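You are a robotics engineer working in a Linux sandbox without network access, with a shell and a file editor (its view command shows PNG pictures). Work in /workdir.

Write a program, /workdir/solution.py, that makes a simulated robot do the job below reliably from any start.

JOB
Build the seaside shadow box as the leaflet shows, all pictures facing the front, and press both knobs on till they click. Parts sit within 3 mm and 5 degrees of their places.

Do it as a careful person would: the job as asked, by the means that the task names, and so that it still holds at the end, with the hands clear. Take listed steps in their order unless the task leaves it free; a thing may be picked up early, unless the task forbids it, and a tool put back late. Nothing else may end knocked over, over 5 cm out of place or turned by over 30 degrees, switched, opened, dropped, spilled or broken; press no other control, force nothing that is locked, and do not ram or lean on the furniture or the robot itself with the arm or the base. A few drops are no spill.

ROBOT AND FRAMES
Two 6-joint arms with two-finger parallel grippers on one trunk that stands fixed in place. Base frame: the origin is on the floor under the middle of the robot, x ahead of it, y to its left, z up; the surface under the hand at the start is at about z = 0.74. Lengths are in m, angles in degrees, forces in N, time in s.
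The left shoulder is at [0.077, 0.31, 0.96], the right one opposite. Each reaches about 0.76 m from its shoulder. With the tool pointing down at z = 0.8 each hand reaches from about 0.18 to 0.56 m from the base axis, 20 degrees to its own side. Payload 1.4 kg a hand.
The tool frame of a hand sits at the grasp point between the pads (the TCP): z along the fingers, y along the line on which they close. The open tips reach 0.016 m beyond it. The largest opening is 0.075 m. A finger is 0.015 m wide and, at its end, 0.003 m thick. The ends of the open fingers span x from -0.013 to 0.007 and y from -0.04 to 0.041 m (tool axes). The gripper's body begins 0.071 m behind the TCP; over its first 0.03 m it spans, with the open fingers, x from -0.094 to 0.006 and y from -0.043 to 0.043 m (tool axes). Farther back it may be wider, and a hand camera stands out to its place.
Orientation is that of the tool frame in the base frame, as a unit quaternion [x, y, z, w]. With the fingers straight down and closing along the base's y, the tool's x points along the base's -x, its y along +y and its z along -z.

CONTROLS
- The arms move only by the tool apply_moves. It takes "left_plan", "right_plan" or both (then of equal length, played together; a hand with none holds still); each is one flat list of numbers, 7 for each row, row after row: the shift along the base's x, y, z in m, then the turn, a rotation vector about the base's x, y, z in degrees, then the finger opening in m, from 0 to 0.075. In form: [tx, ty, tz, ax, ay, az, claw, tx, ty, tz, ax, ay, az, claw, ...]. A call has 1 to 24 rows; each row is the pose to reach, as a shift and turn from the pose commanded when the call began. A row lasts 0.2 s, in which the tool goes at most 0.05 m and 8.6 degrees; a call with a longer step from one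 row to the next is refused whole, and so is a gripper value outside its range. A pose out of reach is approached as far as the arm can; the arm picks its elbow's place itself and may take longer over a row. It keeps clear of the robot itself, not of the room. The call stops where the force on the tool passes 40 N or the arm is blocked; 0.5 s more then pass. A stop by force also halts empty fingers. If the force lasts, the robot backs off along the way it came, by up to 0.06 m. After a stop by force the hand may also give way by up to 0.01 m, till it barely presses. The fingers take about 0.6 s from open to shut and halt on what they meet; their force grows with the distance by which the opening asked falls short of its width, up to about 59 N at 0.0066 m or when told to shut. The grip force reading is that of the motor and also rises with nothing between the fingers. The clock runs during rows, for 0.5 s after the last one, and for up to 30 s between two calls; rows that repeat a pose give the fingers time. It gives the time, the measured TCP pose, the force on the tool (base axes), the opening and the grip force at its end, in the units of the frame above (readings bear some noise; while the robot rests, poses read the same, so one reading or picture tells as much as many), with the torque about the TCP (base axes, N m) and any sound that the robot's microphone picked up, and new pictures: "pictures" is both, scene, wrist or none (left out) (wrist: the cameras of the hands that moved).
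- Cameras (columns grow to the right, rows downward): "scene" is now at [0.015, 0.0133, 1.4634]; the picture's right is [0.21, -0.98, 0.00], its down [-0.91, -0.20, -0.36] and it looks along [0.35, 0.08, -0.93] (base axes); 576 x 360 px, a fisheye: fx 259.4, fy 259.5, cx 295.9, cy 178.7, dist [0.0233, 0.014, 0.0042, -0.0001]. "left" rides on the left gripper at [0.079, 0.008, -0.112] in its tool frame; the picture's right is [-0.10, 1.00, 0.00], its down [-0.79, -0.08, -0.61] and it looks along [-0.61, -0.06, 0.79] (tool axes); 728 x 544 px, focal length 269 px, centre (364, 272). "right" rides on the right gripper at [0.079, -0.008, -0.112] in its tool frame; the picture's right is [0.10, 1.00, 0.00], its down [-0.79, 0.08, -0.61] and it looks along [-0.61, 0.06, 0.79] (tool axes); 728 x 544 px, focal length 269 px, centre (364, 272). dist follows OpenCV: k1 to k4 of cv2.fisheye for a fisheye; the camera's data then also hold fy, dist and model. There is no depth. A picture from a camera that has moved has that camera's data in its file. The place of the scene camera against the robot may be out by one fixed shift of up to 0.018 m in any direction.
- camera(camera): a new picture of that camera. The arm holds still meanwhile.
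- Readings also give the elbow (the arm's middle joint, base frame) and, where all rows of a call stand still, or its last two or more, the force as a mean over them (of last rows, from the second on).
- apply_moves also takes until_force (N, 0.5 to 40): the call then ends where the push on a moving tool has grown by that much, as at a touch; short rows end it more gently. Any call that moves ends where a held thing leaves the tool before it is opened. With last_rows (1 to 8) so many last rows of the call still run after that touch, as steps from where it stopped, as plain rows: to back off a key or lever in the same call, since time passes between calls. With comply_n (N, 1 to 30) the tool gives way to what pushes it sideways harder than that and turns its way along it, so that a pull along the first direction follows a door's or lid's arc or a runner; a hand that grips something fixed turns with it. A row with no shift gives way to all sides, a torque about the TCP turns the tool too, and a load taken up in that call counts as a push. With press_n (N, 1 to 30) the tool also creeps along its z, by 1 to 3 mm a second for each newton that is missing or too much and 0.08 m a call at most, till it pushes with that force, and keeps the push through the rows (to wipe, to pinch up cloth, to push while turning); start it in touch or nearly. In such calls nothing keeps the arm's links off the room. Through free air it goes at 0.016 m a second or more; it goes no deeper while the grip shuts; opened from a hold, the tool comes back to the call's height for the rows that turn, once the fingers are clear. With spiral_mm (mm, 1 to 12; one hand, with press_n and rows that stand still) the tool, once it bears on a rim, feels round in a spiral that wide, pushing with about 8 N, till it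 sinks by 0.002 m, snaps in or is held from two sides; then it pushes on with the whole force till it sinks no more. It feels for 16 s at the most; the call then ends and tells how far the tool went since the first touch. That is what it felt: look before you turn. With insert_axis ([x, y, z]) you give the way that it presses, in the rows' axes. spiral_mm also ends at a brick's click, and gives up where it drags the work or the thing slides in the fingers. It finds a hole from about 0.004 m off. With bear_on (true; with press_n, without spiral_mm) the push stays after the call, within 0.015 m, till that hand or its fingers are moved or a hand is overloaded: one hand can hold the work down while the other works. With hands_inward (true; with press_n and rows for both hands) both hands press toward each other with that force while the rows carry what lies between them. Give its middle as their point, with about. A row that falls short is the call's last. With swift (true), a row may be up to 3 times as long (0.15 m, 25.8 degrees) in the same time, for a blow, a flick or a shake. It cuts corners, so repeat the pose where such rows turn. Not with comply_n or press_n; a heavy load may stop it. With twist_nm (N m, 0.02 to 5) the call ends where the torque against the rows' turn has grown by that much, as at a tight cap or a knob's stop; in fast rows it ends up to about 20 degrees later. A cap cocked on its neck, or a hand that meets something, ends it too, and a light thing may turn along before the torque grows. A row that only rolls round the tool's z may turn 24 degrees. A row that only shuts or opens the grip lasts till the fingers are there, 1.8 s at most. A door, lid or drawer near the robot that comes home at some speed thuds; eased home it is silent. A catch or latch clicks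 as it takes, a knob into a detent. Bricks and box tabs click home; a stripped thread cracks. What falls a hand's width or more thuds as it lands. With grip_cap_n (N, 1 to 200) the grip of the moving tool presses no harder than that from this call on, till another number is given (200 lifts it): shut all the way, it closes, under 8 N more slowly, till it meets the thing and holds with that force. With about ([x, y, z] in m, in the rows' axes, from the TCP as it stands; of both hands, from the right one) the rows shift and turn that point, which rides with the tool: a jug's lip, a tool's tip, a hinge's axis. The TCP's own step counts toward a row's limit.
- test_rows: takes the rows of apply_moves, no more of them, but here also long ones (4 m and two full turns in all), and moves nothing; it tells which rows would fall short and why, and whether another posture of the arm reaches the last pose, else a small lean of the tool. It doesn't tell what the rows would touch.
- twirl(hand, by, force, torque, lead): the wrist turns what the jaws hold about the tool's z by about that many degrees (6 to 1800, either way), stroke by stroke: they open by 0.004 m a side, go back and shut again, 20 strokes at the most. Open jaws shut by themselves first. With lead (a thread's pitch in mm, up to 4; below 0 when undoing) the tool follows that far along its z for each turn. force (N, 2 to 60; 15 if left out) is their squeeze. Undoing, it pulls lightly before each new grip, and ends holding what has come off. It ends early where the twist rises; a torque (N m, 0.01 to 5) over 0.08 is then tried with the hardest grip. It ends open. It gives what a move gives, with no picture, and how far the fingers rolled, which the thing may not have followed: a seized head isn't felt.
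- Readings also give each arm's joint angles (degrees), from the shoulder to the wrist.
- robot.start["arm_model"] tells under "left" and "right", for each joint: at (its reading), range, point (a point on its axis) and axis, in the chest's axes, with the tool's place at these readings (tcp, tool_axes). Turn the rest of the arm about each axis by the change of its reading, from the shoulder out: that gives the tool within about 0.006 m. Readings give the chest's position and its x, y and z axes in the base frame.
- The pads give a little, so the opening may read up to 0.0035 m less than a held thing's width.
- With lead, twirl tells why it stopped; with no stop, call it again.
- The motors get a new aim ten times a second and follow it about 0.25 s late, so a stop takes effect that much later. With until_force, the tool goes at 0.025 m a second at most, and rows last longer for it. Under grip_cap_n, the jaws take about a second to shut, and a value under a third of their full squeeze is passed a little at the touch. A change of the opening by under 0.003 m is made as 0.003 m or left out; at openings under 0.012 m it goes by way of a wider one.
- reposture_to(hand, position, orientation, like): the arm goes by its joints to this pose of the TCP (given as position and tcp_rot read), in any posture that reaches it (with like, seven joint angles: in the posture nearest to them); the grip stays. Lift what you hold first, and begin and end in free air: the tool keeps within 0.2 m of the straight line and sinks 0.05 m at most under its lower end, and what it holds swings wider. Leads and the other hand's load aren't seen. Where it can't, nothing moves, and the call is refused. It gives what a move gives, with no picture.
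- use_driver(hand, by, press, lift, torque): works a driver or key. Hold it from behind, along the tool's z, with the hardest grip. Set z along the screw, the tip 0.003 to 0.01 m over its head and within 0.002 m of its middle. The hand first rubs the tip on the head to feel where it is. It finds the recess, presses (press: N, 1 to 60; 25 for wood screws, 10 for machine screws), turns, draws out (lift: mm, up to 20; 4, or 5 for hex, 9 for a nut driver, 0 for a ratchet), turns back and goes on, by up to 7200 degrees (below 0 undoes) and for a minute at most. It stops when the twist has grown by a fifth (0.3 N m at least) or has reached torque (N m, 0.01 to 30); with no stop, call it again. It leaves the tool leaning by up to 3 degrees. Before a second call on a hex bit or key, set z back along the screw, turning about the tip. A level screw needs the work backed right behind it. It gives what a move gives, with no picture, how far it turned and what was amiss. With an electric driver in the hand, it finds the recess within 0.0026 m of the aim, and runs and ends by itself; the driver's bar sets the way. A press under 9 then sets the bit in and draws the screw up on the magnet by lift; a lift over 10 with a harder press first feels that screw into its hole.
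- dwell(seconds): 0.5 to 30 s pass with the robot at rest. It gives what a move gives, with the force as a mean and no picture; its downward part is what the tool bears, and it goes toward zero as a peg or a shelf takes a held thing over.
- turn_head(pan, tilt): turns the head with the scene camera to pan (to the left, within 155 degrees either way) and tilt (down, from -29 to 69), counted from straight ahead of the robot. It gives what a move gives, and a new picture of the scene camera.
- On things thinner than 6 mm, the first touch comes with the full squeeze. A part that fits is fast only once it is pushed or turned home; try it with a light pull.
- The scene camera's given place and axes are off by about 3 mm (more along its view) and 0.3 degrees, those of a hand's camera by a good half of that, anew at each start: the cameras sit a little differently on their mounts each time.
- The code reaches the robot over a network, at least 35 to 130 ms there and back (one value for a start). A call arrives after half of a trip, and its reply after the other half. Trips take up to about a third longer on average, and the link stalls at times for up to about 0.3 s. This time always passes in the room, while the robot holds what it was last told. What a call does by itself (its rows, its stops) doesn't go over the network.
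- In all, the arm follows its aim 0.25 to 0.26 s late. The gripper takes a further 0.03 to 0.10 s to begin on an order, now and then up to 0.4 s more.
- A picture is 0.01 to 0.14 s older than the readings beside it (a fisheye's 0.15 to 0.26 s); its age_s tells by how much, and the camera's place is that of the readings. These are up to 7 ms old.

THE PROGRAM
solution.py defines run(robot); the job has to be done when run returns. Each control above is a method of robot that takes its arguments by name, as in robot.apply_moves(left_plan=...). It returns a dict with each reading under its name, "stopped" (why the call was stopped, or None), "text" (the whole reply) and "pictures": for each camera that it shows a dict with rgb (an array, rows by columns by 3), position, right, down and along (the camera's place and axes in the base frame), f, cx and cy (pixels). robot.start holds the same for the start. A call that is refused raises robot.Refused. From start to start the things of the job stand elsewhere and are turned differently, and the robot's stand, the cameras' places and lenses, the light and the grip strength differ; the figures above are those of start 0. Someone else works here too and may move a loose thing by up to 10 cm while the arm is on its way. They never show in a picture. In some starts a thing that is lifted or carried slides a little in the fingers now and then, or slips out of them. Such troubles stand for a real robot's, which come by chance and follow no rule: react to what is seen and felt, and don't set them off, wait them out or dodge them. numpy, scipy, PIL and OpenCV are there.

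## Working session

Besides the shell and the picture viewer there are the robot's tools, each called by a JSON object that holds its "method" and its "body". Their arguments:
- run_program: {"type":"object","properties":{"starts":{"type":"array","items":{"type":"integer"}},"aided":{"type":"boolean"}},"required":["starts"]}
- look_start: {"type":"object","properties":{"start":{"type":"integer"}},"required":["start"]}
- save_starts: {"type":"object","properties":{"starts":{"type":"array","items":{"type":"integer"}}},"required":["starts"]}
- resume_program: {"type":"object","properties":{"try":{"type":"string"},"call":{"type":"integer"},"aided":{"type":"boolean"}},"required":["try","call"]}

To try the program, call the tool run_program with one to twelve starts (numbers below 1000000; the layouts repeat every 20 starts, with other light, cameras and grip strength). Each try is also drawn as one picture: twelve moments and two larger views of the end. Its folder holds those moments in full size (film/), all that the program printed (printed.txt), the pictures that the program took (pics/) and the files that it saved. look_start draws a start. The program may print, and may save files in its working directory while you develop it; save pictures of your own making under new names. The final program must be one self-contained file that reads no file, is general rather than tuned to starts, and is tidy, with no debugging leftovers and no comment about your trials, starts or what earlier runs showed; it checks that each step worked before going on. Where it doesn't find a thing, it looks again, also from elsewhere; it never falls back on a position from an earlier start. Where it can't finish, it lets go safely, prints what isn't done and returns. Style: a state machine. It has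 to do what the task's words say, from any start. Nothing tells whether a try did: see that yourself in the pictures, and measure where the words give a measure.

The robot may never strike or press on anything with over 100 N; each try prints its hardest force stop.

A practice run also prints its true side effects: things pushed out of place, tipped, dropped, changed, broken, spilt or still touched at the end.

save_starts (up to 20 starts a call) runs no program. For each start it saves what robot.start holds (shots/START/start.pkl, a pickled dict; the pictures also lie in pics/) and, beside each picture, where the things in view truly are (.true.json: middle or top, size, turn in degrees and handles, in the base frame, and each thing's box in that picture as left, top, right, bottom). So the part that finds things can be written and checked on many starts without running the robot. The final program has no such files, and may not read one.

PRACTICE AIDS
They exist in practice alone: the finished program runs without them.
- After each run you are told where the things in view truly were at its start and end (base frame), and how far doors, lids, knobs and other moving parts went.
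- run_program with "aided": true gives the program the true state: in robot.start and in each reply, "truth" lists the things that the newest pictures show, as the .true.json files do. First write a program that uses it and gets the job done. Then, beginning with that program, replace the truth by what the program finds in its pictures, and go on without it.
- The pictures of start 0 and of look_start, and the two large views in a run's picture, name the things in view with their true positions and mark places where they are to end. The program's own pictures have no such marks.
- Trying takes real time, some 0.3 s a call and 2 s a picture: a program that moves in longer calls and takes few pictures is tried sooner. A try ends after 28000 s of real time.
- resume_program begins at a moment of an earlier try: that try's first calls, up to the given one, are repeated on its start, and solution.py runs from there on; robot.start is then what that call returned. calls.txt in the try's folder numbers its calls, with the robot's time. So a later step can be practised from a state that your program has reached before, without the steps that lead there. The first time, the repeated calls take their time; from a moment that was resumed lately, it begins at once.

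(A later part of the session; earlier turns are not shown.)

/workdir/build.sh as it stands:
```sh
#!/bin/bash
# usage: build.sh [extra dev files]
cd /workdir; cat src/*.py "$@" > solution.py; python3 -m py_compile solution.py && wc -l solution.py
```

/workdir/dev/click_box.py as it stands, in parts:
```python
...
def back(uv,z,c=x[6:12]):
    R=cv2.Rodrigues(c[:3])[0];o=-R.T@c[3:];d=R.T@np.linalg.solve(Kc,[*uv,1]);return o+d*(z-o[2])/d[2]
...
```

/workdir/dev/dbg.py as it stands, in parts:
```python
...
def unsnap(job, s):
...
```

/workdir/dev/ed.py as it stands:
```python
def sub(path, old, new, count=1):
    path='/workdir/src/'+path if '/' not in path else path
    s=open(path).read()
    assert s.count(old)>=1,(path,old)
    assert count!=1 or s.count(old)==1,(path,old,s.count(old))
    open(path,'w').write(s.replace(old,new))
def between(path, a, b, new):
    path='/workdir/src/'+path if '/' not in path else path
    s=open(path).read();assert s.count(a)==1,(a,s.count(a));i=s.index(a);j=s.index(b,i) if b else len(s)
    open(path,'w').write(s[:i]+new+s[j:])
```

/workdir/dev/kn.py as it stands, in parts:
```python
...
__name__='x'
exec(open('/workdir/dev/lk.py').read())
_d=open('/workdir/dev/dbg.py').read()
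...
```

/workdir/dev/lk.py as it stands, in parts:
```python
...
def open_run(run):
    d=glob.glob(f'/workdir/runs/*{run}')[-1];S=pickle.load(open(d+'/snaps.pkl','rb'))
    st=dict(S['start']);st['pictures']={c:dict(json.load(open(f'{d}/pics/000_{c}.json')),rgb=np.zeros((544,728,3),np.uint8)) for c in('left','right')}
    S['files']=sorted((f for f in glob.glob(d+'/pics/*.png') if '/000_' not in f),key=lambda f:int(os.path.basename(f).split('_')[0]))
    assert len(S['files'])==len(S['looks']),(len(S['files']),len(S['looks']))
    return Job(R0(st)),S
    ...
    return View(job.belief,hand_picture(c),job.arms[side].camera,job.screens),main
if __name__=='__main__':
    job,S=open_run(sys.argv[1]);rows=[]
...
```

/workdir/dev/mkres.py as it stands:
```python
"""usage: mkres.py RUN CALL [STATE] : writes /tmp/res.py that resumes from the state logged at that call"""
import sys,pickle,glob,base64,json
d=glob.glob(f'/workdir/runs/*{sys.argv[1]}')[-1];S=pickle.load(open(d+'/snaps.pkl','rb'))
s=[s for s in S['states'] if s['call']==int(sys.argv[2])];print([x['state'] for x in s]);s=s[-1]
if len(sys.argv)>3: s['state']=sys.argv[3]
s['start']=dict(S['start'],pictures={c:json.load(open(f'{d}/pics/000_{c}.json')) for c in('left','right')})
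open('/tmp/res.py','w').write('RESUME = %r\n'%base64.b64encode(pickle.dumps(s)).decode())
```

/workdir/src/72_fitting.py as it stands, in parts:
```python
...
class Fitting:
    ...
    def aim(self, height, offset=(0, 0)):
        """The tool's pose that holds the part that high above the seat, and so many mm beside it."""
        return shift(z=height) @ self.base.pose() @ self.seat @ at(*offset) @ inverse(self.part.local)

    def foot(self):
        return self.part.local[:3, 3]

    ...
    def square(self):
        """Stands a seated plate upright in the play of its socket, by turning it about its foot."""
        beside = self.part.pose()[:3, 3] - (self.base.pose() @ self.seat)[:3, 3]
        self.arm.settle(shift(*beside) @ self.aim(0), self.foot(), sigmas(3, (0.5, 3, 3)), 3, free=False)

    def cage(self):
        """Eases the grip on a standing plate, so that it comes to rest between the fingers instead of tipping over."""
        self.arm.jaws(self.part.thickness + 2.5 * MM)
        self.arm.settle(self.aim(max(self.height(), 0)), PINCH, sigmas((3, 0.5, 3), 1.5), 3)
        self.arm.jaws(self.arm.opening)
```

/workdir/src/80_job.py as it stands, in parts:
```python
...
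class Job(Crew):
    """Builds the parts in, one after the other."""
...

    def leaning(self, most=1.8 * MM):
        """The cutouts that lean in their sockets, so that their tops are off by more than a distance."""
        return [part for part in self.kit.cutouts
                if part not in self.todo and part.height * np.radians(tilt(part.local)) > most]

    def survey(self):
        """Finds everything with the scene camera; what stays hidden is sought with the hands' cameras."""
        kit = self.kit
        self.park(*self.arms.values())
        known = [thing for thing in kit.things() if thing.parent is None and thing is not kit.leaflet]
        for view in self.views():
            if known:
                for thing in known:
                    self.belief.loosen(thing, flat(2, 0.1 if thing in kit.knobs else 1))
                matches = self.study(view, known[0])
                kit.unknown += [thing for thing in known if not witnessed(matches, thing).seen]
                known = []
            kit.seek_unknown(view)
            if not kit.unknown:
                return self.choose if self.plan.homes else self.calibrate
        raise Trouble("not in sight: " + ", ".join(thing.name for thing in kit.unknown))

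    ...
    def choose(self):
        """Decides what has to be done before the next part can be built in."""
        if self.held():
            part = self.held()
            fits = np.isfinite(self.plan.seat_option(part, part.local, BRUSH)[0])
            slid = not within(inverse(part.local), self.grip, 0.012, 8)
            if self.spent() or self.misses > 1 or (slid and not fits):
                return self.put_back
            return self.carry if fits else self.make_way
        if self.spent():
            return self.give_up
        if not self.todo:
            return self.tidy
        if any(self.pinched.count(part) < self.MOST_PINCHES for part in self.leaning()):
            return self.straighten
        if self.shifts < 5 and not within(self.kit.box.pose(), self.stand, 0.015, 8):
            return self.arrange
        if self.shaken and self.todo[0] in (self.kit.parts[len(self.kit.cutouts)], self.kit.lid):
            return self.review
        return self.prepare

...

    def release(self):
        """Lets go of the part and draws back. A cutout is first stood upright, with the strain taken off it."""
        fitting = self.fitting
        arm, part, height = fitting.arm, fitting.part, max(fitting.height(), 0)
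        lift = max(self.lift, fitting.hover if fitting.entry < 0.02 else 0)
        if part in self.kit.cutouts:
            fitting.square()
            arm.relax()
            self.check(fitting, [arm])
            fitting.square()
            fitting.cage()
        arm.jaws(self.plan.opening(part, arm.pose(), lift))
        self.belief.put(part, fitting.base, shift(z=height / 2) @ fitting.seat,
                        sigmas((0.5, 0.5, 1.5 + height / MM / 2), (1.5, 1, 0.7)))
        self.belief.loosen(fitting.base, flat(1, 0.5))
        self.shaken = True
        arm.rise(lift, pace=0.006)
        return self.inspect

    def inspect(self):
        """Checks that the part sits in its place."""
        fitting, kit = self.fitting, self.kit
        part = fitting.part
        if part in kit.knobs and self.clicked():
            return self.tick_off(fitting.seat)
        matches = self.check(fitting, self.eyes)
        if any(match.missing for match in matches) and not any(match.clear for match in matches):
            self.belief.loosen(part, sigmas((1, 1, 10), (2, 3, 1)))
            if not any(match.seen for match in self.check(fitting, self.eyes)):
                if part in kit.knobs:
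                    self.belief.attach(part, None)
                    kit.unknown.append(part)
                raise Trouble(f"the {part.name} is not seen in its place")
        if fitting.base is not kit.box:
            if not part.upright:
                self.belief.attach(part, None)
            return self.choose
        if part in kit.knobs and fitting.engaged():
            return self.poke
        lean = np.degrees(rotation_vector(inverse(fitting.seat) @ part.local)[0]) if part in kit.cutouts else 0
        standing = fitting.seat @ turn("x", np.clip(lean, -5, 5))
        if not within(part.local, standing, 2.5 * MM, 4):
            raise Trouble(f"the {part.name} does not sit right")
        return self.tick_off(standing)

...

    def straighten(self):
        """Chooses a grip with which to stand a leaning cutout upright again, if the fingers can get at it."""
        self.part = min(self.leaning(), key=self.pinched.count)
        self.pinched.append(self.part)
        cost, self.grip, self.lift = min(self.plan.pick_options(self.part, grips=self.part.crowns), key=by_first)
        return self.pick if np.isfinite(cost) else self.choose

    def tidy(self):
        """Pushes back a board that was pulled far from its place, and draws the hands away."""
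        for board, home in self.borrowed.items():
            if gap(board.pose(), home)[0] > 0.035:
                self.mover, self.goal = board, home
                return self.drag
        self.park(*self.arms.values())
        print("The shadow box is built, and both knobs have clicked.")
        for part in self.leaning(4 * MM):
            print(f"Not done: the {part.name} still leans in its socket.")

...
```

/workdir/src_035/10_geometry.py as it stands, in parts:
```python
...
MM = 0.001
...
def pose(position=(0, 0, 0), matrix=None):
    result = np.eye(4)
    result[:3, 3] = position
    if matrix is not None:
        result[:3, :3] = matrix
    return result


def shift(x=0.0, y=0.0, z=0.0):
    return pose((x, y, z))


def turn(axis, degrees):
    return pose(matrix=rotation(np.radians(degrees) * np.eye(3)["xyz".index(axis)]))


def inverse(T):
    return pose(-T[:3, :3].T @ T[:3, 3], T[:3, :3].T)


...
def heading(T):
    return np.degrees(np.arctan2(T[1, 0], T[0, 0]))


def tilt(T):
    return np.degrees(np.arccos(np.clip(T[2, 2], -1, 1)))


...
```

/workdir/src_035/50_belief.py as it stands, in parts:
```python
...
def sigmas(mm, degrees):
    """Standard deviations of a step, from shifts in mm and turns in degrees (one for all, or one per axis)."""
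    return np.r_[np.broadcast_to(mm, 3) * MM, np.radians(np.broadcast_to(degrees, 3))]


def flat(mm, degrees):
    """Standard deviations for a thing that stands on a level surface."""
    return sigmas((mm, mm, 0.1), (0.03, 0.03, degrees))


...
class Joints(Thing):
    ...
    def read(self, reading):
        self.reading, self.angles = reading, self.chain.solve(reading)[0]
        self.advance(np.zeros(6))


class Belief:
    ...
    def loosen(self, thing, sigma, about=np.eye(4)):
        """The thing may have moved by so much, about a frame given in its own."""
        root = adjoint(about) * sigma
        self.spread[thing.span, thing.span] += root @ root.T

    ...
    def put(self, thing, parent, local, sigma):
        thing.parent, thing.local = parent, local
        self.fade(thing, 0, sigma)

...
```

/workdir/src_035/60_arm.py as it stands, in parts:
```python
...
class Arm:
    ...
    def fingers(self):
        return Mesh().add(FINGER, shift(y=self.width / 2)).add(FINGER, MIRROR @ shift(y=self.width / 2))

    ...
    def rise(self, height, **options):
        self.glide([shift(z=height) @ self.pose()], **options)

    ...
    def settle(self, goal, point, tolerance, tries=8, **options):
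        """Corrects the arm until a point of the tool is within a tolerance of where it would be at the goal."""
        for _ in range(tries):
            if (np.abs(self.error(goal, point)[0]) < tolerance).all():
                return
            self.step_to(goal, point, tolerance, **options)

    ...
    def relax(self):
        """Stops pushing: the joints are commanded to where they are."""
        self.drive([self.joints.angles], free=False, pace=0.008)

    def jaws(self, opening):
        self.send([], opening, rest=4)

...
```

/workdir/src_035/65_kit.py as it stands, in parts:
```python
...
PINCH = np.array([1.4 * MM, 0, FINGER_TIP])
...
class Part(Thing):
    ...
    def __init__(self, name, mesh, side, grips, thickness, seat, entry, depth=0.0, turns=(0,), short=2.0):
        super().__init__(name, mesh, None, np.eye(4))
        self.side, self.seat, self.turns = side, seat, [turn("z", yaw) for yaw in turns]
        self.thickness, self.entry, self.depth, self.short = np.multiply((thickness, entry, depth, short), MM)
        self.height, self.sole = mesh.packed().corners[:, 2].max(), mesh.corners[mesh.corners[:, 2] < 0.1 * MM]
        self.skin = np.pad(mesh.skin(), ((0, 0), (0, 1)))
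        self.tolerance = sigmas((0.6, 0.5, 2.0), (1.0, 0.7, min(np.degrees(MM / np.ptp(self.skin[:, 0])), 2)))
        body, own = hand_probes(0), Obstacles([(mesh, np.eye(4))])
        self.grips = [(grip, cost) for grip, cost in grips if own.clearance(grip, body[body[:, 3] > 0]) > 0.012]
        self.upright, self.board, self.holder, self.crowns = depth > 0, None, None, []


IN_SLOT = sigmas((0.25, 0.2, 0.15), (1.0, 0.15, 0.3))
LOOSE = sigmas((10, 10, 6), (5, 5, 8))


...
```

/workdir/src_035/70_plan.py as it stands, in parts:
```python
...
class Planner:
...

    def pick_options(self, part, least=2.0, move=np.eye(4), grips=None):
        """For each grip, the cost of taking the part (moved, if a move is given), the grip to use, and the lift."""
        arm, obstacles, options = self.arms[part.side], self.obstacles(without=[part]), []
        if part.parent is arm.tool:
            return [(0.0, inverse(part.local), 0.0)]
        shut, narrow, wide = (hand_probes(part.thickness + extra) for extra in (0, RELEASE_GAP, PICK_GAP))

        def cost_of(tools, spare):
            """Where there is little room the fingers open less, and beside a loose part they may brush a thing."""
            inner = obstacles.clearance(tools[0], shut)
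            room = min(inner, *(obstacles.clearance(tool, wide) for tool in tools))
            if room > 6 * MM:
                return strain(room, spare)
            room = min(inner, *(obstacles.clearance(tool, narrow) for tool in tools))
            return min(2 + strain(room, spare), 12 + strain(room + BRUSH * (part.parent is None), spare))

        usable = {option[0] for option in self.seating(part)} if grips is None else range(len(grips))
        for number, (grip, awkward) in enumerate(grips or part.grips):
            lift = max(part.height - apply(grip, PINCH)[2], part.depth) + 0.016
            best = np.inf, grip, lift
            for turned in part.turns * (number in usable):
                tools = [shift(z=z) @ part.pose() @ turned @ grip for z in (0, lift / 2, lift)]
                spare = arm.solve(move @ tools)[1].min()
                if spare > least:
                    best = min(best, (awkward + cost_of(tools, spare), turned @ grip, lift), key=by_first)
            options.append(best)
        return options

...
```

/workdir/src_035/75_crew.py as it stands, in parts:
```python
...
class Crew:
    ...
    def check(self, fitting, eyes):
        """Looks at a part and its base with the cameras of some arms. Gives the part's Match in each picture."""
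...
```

```bash
cd /workdir; cp src_035/*.py src/; cat > /tmp/e.py <<'EOF'
exec(open('/workdir/dev/ed.py').read())
between('src/80_job.py','    def leaning(self','    def survey(','''    def leaning(self, most=1.8 * MM):
        """The finished cutouts that lean in their sockets, so that their tops are off by more than a distance."""
        return [part for part in self.kit.cutouts if part not in self.todo and part.sway() > most]

    def pinches(self):
        """The ways in which a hand can get at a leaning cutout, each as cost, grip, lift, cutout and side."""
        return [(*option, part, side) for part in self.leaning() if self.pinched.count(part) < self.MOST_PINCHES
                for side in self.arms for option in self.plan.pick_options(part, grips=part.crowns, side=side)
                if np.isfinite(option[0])]

''')
sub('src/80_job.py','''        if any(self.pinched.count(part) < self.MOST_PINCHES for part in self.leaning()):
''','''        if self.pinches():
''')
between('src/80_job.py','    def straighten(self','    def tidy(','''    def straighten(self):
        """Chooses a hand and a grip with which to stand a leaning cutout upright again."""
        _, self.grip, self.lift, self.part, self.part.side = min(self.pinches(), key=by_first)
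        self.pinched.append(self.part)
        return self.pick

''')
between('src/80_job.py','    def release(self','    def inspect(','''    def release(self):
        """Lets go of the part and draws back. A cutout is first stood upright, with the strain taken off it."""
        fitting = self.fitting
        arm, part, height = fitting.arm, fitting.part, max(fitting.height(), 0)
        lift = max(self.lift, fitting.hover if fitting.entry < 0.02 else 0)
        if part in self.kit.cutouts:
            fitting.square()
            arm.relax()
            self.check(fitting, [arm])
            fitting.square()
        opening, upright = self.plan.opening(part, arm.pose(), lift), inverse(fitting.base.pose()) @ fitting.aim(height)
        top_heavy = part in self.kit.cutouts and part.height > 0.05
        for _ in range(self.MOST_PINCHES):
            if top_heavy:
                fitting.cage(upright)
            arm.jaws(opening)
            self.belief.put(part, fitting.base, shift(z=height / 2) @ fitting.seat,
                            sigmas((0.5, 0.5, 1.5 + height / MM / 2), (1.5, 1, 0.7)))
            self.belief.loosen(fitting.base, flat(1, 0.5))
            if not (top_heavy and self.check(fitting, [arm])[0].seen and part.sway() > 1.8 * MM):
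                break
        self.shaken = True
        arm.rise(lift, pace=0.006)
        return self.inspect

''')
sub('src/72_fitting.py','''self.foot(), sigmas(3, (0.5, 3, 3)), 3, free=False)
''','''self.foot(), sigmas(3, (0.5, 3, 3)), 3, free=False)

    def cage(self, upright):
        """Lets a standing plate come to rest between barely open fingers. upright is the tool's pose on the base."""
        self.arm.jaws(self.part.thickness + 2.5 * MM)
        self.arm.settle(self.base.pose() @ upright, PINCH, sigmas((3, 0.5, 3), 1.5), 3)
        self.arm.jaws(self.arm.opening)
''')
sub('src/65_kit.py','''        self.upright, self.board, self.holder, self.crowns = depth > 0, None, None, []
''','''        self.upright, self.board, self.holder, self.crowns = depth > 0, None, None, []

    def sway(self):
        """How far its top is off because it leans on what it stands in."""
        return self.height * np.radians(tilt(self.local))
''')
sub('src/70_plan.py','''move=np.eye(4), grips=None):
        """For each grip, the cost of taking the part (moved, if a move is given), the grip to use, and the lift."""
        arm, obstacles, options = self.arms[part.side], self.obstacles(without=[part]), []''','''move=np.eye(4), grips=None, side=None):
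        """For each grip, the cost of taking the part (moved, if a move is given), the grip to use, and the lift."""
        arm, obstacles, options = self.arms[side or part.side], self.obstacles(without=[part]), []''')
EOF
python3 /tmp/e.py; ./build.sh; cat > dev/pf.py <<'EOF'
"""feasibility of straightening at each review state"""
src=open('/workdir/dev/lk.py').read();exec(src[:src.index("if __name__")])
for run in sys.argv[1:]:
    job,S=open_run(run)
    for s in [s for s in S['states'] if s['state']=='review']:
        unsnap(job,s);out=[]
        for p in job.kit.cutouts:
            keep=p.local;r=''
            for a in (5,-5):
                p.local=p.seat@turn('x',a)
                r+=''.join(side[0].upper() if np.isfinite(min(o[0] for o in job.plan.pick_options(p,grips=p.crowns,side=side))) else '-' for side in job.arms)+' '
            p.local=keep;out.append(p.name[:5]+':'+r)
        b=job.kit.box.pose();print(run,job.todo[0].name[:4],'%.2f %.2f %4.0f'%(b[0,3],b[1,3],heading(b)),*out)
EOF
time python3 dev/pf.py $(ls runs | grep "^035")
```

```text
2755 solution.py
035_start51 left 0.38 -0.03 -142 surf:LR --  beach:LR LR  boat:LR LR  wave:-- --  pier:LR LR  light:LR LR  big w:LR -R 
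035_start51 top  0.38 -0.03 -142 surf:-- --  beach:L- LR  boat:LR LR  wave:-- --  pier:LR LR  light:LR LR  big w:LR -- 
035_start53 left 0.35 0.05  -98 surf:LR --  beach:LR LR  boat:LR LR  wave:-R --  pier:LR LR  light:LR LR  big w:LR LR 
035_start53 top  0.35 0.05  -98 surf:-- --  beach:L- LR  boat:LR LR  wave:-- --  pier:LR LR  light:LR LR  big w:LR -- 
035_start57 left 0.35 -0.06 -119 surf:LR --  beach:LR LR  boat:LR LR  wave:-- --  pier:LR LR  light:LR LR  big w:LR LR 
035_start57 top  0.35 -0.06 -119 surf:-- --  beach:L- LR  boat:LR LR  wave:-- -R  pier:LR LR  light:LR LR  big w:LR -- 
035_start60 left 0.33 -0.05   39 surf:LR --  beach:LR LR  boat:LR LR  wave:-- L-  pier:LR L-  light:LR LR  big w:LR LR 
035_start60 top  0.33 -0.05   39 surf:-- --  beach:LR LR  boat:LR LR  wave:-- L-  pier:LR L-  light:LR LR  big w:LR -- 
035_start62 left 0.32 -0.07   22 surf:LR --  beach:LR LR  boat:LR LR  wave:-- L-  pier:LR L-  light:LR LR  big w:LR LR 
035_start62 top  0.32 -0.07   22 surf:-- --  beach:LR LR  boat:LR LR  wave:-- --  pier:LR L-  light:LR LR  big w:LR -- 
035_start65 left 0.34 -0.03 -142 surf:LR --  beach:LR LR  boat:LR LR  wave:-- --  pier:LR LR  light:LR LR  big w:LR -R 
035_start65 top  0.34 -0.03 -142 surf:-- --  beach:L- LR  boat:LR LR  wave:-- LR  pier:LR LR  light:LR LR  big w:LR -- 
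035_start66 left 0.41 -0.11   -1 surf:LR --  beach:-R LR  boat:-R LR  wave:-- --  pier:LR --  light:LR LR  big w:LR LR 
035_start66 top  0.41 -0.11   -1 surf:-- --  beach:-R LR  boat:-R LR  wave:-- --  pier:LR --  light:LR LR  big w:LR -- 
035_start70 left 0.37 -0.05   -1 surf:LR --  beach:LR LR  boat:LR LR  wave:-- --  pier:LR --  light:LR LR  big w:LR LR 
035_start70 top  0.37 -0.05   -1 surf:-- --  beach:LR LR  boat:LR LR  wave:-- --  pier:LR --  light:LR LR  big w:LR -- 
035_start74 left 0.37 -0.06   23 surf:LR --  beach:LR LR  boat:LR LR  wave:-- --  pier:LR L-  light:LR LR  big w:LR LR 
035_start74 top  0.37 -0.06   23 surf:-- --  beach:LR LR  boat:LR LR  wave:-- --  pier:LR L-  light:LR LR  big w:LR -- 
035_start75 left 0.40 -0.01   61 surf:LR --  beach:LR LR  boat:LR LR  wave:-- L-  pier:LR L-  light:LR LR  big w:LR LR 
035_start75 top  0.40 -0.01   61 surf:-- --  beach:LR LR  boat:LR LR  wave:-- L-  pier:LR L-  light:LR LR  big w:LR -- 
035_start78 left 0.37 -0.02   -6 surf:LR --  beach:LR LR  boat:LR LR  wave:-- --  pier:LR --  light:LR LR  big w:LR LR 
035_start78 left 0.37 -0.02   -6 surf:LR --  beach:LR LR  boat:LR LR  wave:-- --  pier:LR --  light:LR LR  big w:LR LR 
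035_start78 top  0.37 -0.02   -6 surf:-- --  beach:LR LR  boat:LR LR  wave:-- --  pier:LR --  light:LR LR  big w:LR -- 
035_start79 left 0.40 0.05 -119 surf:LR --  beach:LR LR  boat:LR LR  wave:-- LR  pier:LR L-  light:LR LR  big w:LR LR 
035_start79 top  0.40 0.05 -119 surf:-- --  beach:L- LR  boat:LR LR  wave:-- LR  pier:LR L-  light:LR LR  big w:LR -- 
real	0m39.789s
user	0m39.427s
sys	0m0.442s
```

```bash
cd /workdir; python3 dev/mkres.py 035_start65 261; cat >> /tmp/res.py <<'EOF'
def _pinches(self):
    w = self.kit.cutouts[-1]; side = ("right", "left")[len(self.pinched) % 2]
    return [(*o, w, side) for o in self.plan.pick_options(w, grips=w.crowns, side=side) if np.isfinite(o[0]) and len(self.pinched) < 10]
Job.pinches = _pinches
STOP_AT = ("review", "left side panel")
EOF
./build.sh dev/dbg.py /tmp/res.py
```

```text
['release']
2893 solution.py
```

{"method": "resume_program", "body": {"try": "035_start65", "call": 261, "aided": true}}

```text
start 65: the program ran to its end; ended at 1022 s after 270 calls; force stops 0; side effects: none; picture: runs/038_start65/film.png
truly, at the start (base frame, m): shadow box frame middle [0.423, -0.071, 0.8], turned 174.0 degrees; surf cutout middle [0.278, 0.316, 0.76], turned -91.0 degrees; beach hut cutout middle [0.277, 0.169, 0.77], turned -91.0 degrees; boat cutout middle [0.332, 0.168, 0.778], turned -91.0 degrees; wave cutout middle [0.333, 0.315, 0.765], turned -91.0 degrees; pier cutout middle [0.394, 0.328, 0.778], turned -91.0 degrees; lighthouse cutout middle [0.392, 0.158, 0.791], turned -91.0 degrees; big wheel cutout middle [0.393, 0.238, 0.791], turned -91.0 degrees; striped side panel middle [0.468, 0.318, 0.792], turned -91.0 degrees; striped side panel middle [0.467, 0.186, 0.792],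 turned -91.0 degrees; sky panel middle [0.501, -0.283, 0.792], turned -84.0 degrees; clear pane middle [0.447, -0.288, 0.792], turned -84.0 degrees; top frame middle [0.251, -0.322, 0.763], turned 96.0 degrees; corner knob middle [0.305, -0.455, 0.756], turned -33.0 degrees; corner knob middle [0.38, -0.431, 0.756], turned -84.0 degrees; cutout board middle [0.383, 0.253, 0.75], turned -91.0 degrees
truly, at the end (base frame, m): shadow box frame middle [0.339, -0.03, 0.8], turned -142.0 degrees; surf cutout middle [0.316, -0.002, 0.766], turned -142.0 degrees; beach hut cutout middle [0.356, 0.005, 0.776], turned -141.0 degrees; boat cutout middle [0.299, -0.041, 0.784], turned -142.0 degrees; wave cutout middle [0.34, -0.031, 0.771], turned -141.0 degrees; pier cutout middle [0.376, -0.025, 0.784], turned -141.0 degrees; lighthouse cutout middle [0.314, -0.076, 0.797], turned -142.0 degrees; big wheel cutout middle [0.359, -0.062, 0.797], turned -142.0 degrees; striped side panel middle [0.468, 0.318, 0.792], turned -91.0 degrees; striped side panel middle [0.467, 0.186, 0.792], turned -91.0 degrees; sky panel middle [0.501, -0.283, 0.792], turned -84.0 degrees; clear pane middle [0.447, -0.288, 0.792], turned -84.0 degrees; top frame middle [0.251, -0.322, 0.763], turned 96.0 degrees; corner knob middle [0.305, -0.455, 0.756], turned -33.0 degrees; corner knob middle [0.38, -0.431, 0.756], turned -84.0 degrees; panel board middle [0.39, -0.324, 0.75], turned -84.0 degrees
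left: 7 real 571 s
```

```bash
cd /workdir; awk '/STATE release/{printf "\nrel:"; p=1; o=0} /reach/{printf " (%s)", $4} p&&/jaws 2[0-9]/{o=1} p&&o&&/spot/{match($0,/=> \(.*\)\([^ ]*/); s=substr($0,RSTART,RLENGTH); sub(/.*\(/,"",s); printf " %s", s} /STATE inspect/{printf " |"} /STATE straighten/{p=0} /TROUBLE/{print}' runs/038_start65/log.txt
```

```text
rel: 3.4 -0.1 | -0.0 -0.0 (right) (left) (right)
rel: -4.4 -4.9 0.6 | 0.7 (left) (right) (left)
rel: 1.6 1.8 0.2 | 0.2 (right) (left) (right)
rel: -4.9 -4.9 -3.9 0.7 | 0.7 (left) (right) (left)
rel: 0.0 | 0.1 (right) (left) (right)
rel: 0.7 | 0.7 (left) (right) (left)
rel: 5.3 5.3 0.2 | 0.2 (right) (left) (right)
rel: 0.4 | 0.5 (left) (right) (left)
rel: 0.2 | 0.2 (right) (left) (right)
rel: -0.2 | -0.2 (left) (right) (left)
rel: 0.2 | 0.2
```

```bash
cd /workdir; ./build.sh dev/dbg.py; awk 'length>120' src/*.py; rm -rf src_039; cp -r src src_039; cat dev/sm.sh dev/fin.py
```

```text
2887 solution.py
#!/bin/bash
# summary of runs: sm.sh 018
for d in runs/$1_start*; do echo "== $d"; grep -E "STATE insert|STATE drag|lowered|TROUBLE|TEXT|Traceback" $d/log.txt | awk '{ if ($3=="STATE" && $4=="insert") printf "; %s%s:", $5, ($6=="in"?"":substr($6,1,1)); else if ($3=="STATE") printf " [drag]"; else if ($3=="lowered") printf " %s", substr($NF,2); else if ($3=="TROUBLE") printf " !T@%s", $1; else if ($3=="TEXT") printf " %s", (index($0,"snap")?"snap":"txt@" $1); else printf " CRASH"}'; echo; tail -1 $d/log.txt; done
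"""final truth of each part against its seat (aided runs)"""
import sys
src=open('/workdir/dev/lk.py').read().split("if __name__")[0]
exec(src);exec(_d[_d.index('TNAME ='):_d.index('def vs_truth')])
for run in sys.argv[1:]:
    job,S=open_run(run);print('==',run)
    last={}
    for s in S['looks']:
        T={}
        for t in s['truth'] or []: T.setdefault(t['name'],[]).append(t)
        if 'shadow box frame' not in T: continue
        unsnap(job,s);b=T['shadow box frame'][0];B=job.kit.box.pose()
        yaw=heading(B)+wrap(b['yaw']-heading(B),180);Bt=shift(*b['centre'][:2],TABLE_Z)@turn('z',yaw)
        for p in job.kit.parts:
            if p not in job.todo and TNAME.get(p.name,p.name) in T:
                k=p.mesh.packed().corners;c=apply(p.seat,(k.min(0)+k.max(0))/2)
                e=min(((apply(inverse(Bt),t['centre'])-c)*1000 for t in T[TNAME.get(p.name,p.name)]),key=np.linalg.norm)
                t=min(T[TNAME.get(p.name,p.name)],key=lambda t:np.linalg.norm(apply(inverse(Bt),t['centre'])-c))
                if np.linalg.norm(e)<30: last.setdefault(p.name,[]).append(np.r_[e,t['tilt']])
    for n,v in last.items(): v=np.array(v);print('%-17s'%n,v[-1].round(1),'mean',v.mean(0).round(1),'max tilt',v[:,3].max())
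print(t)
```

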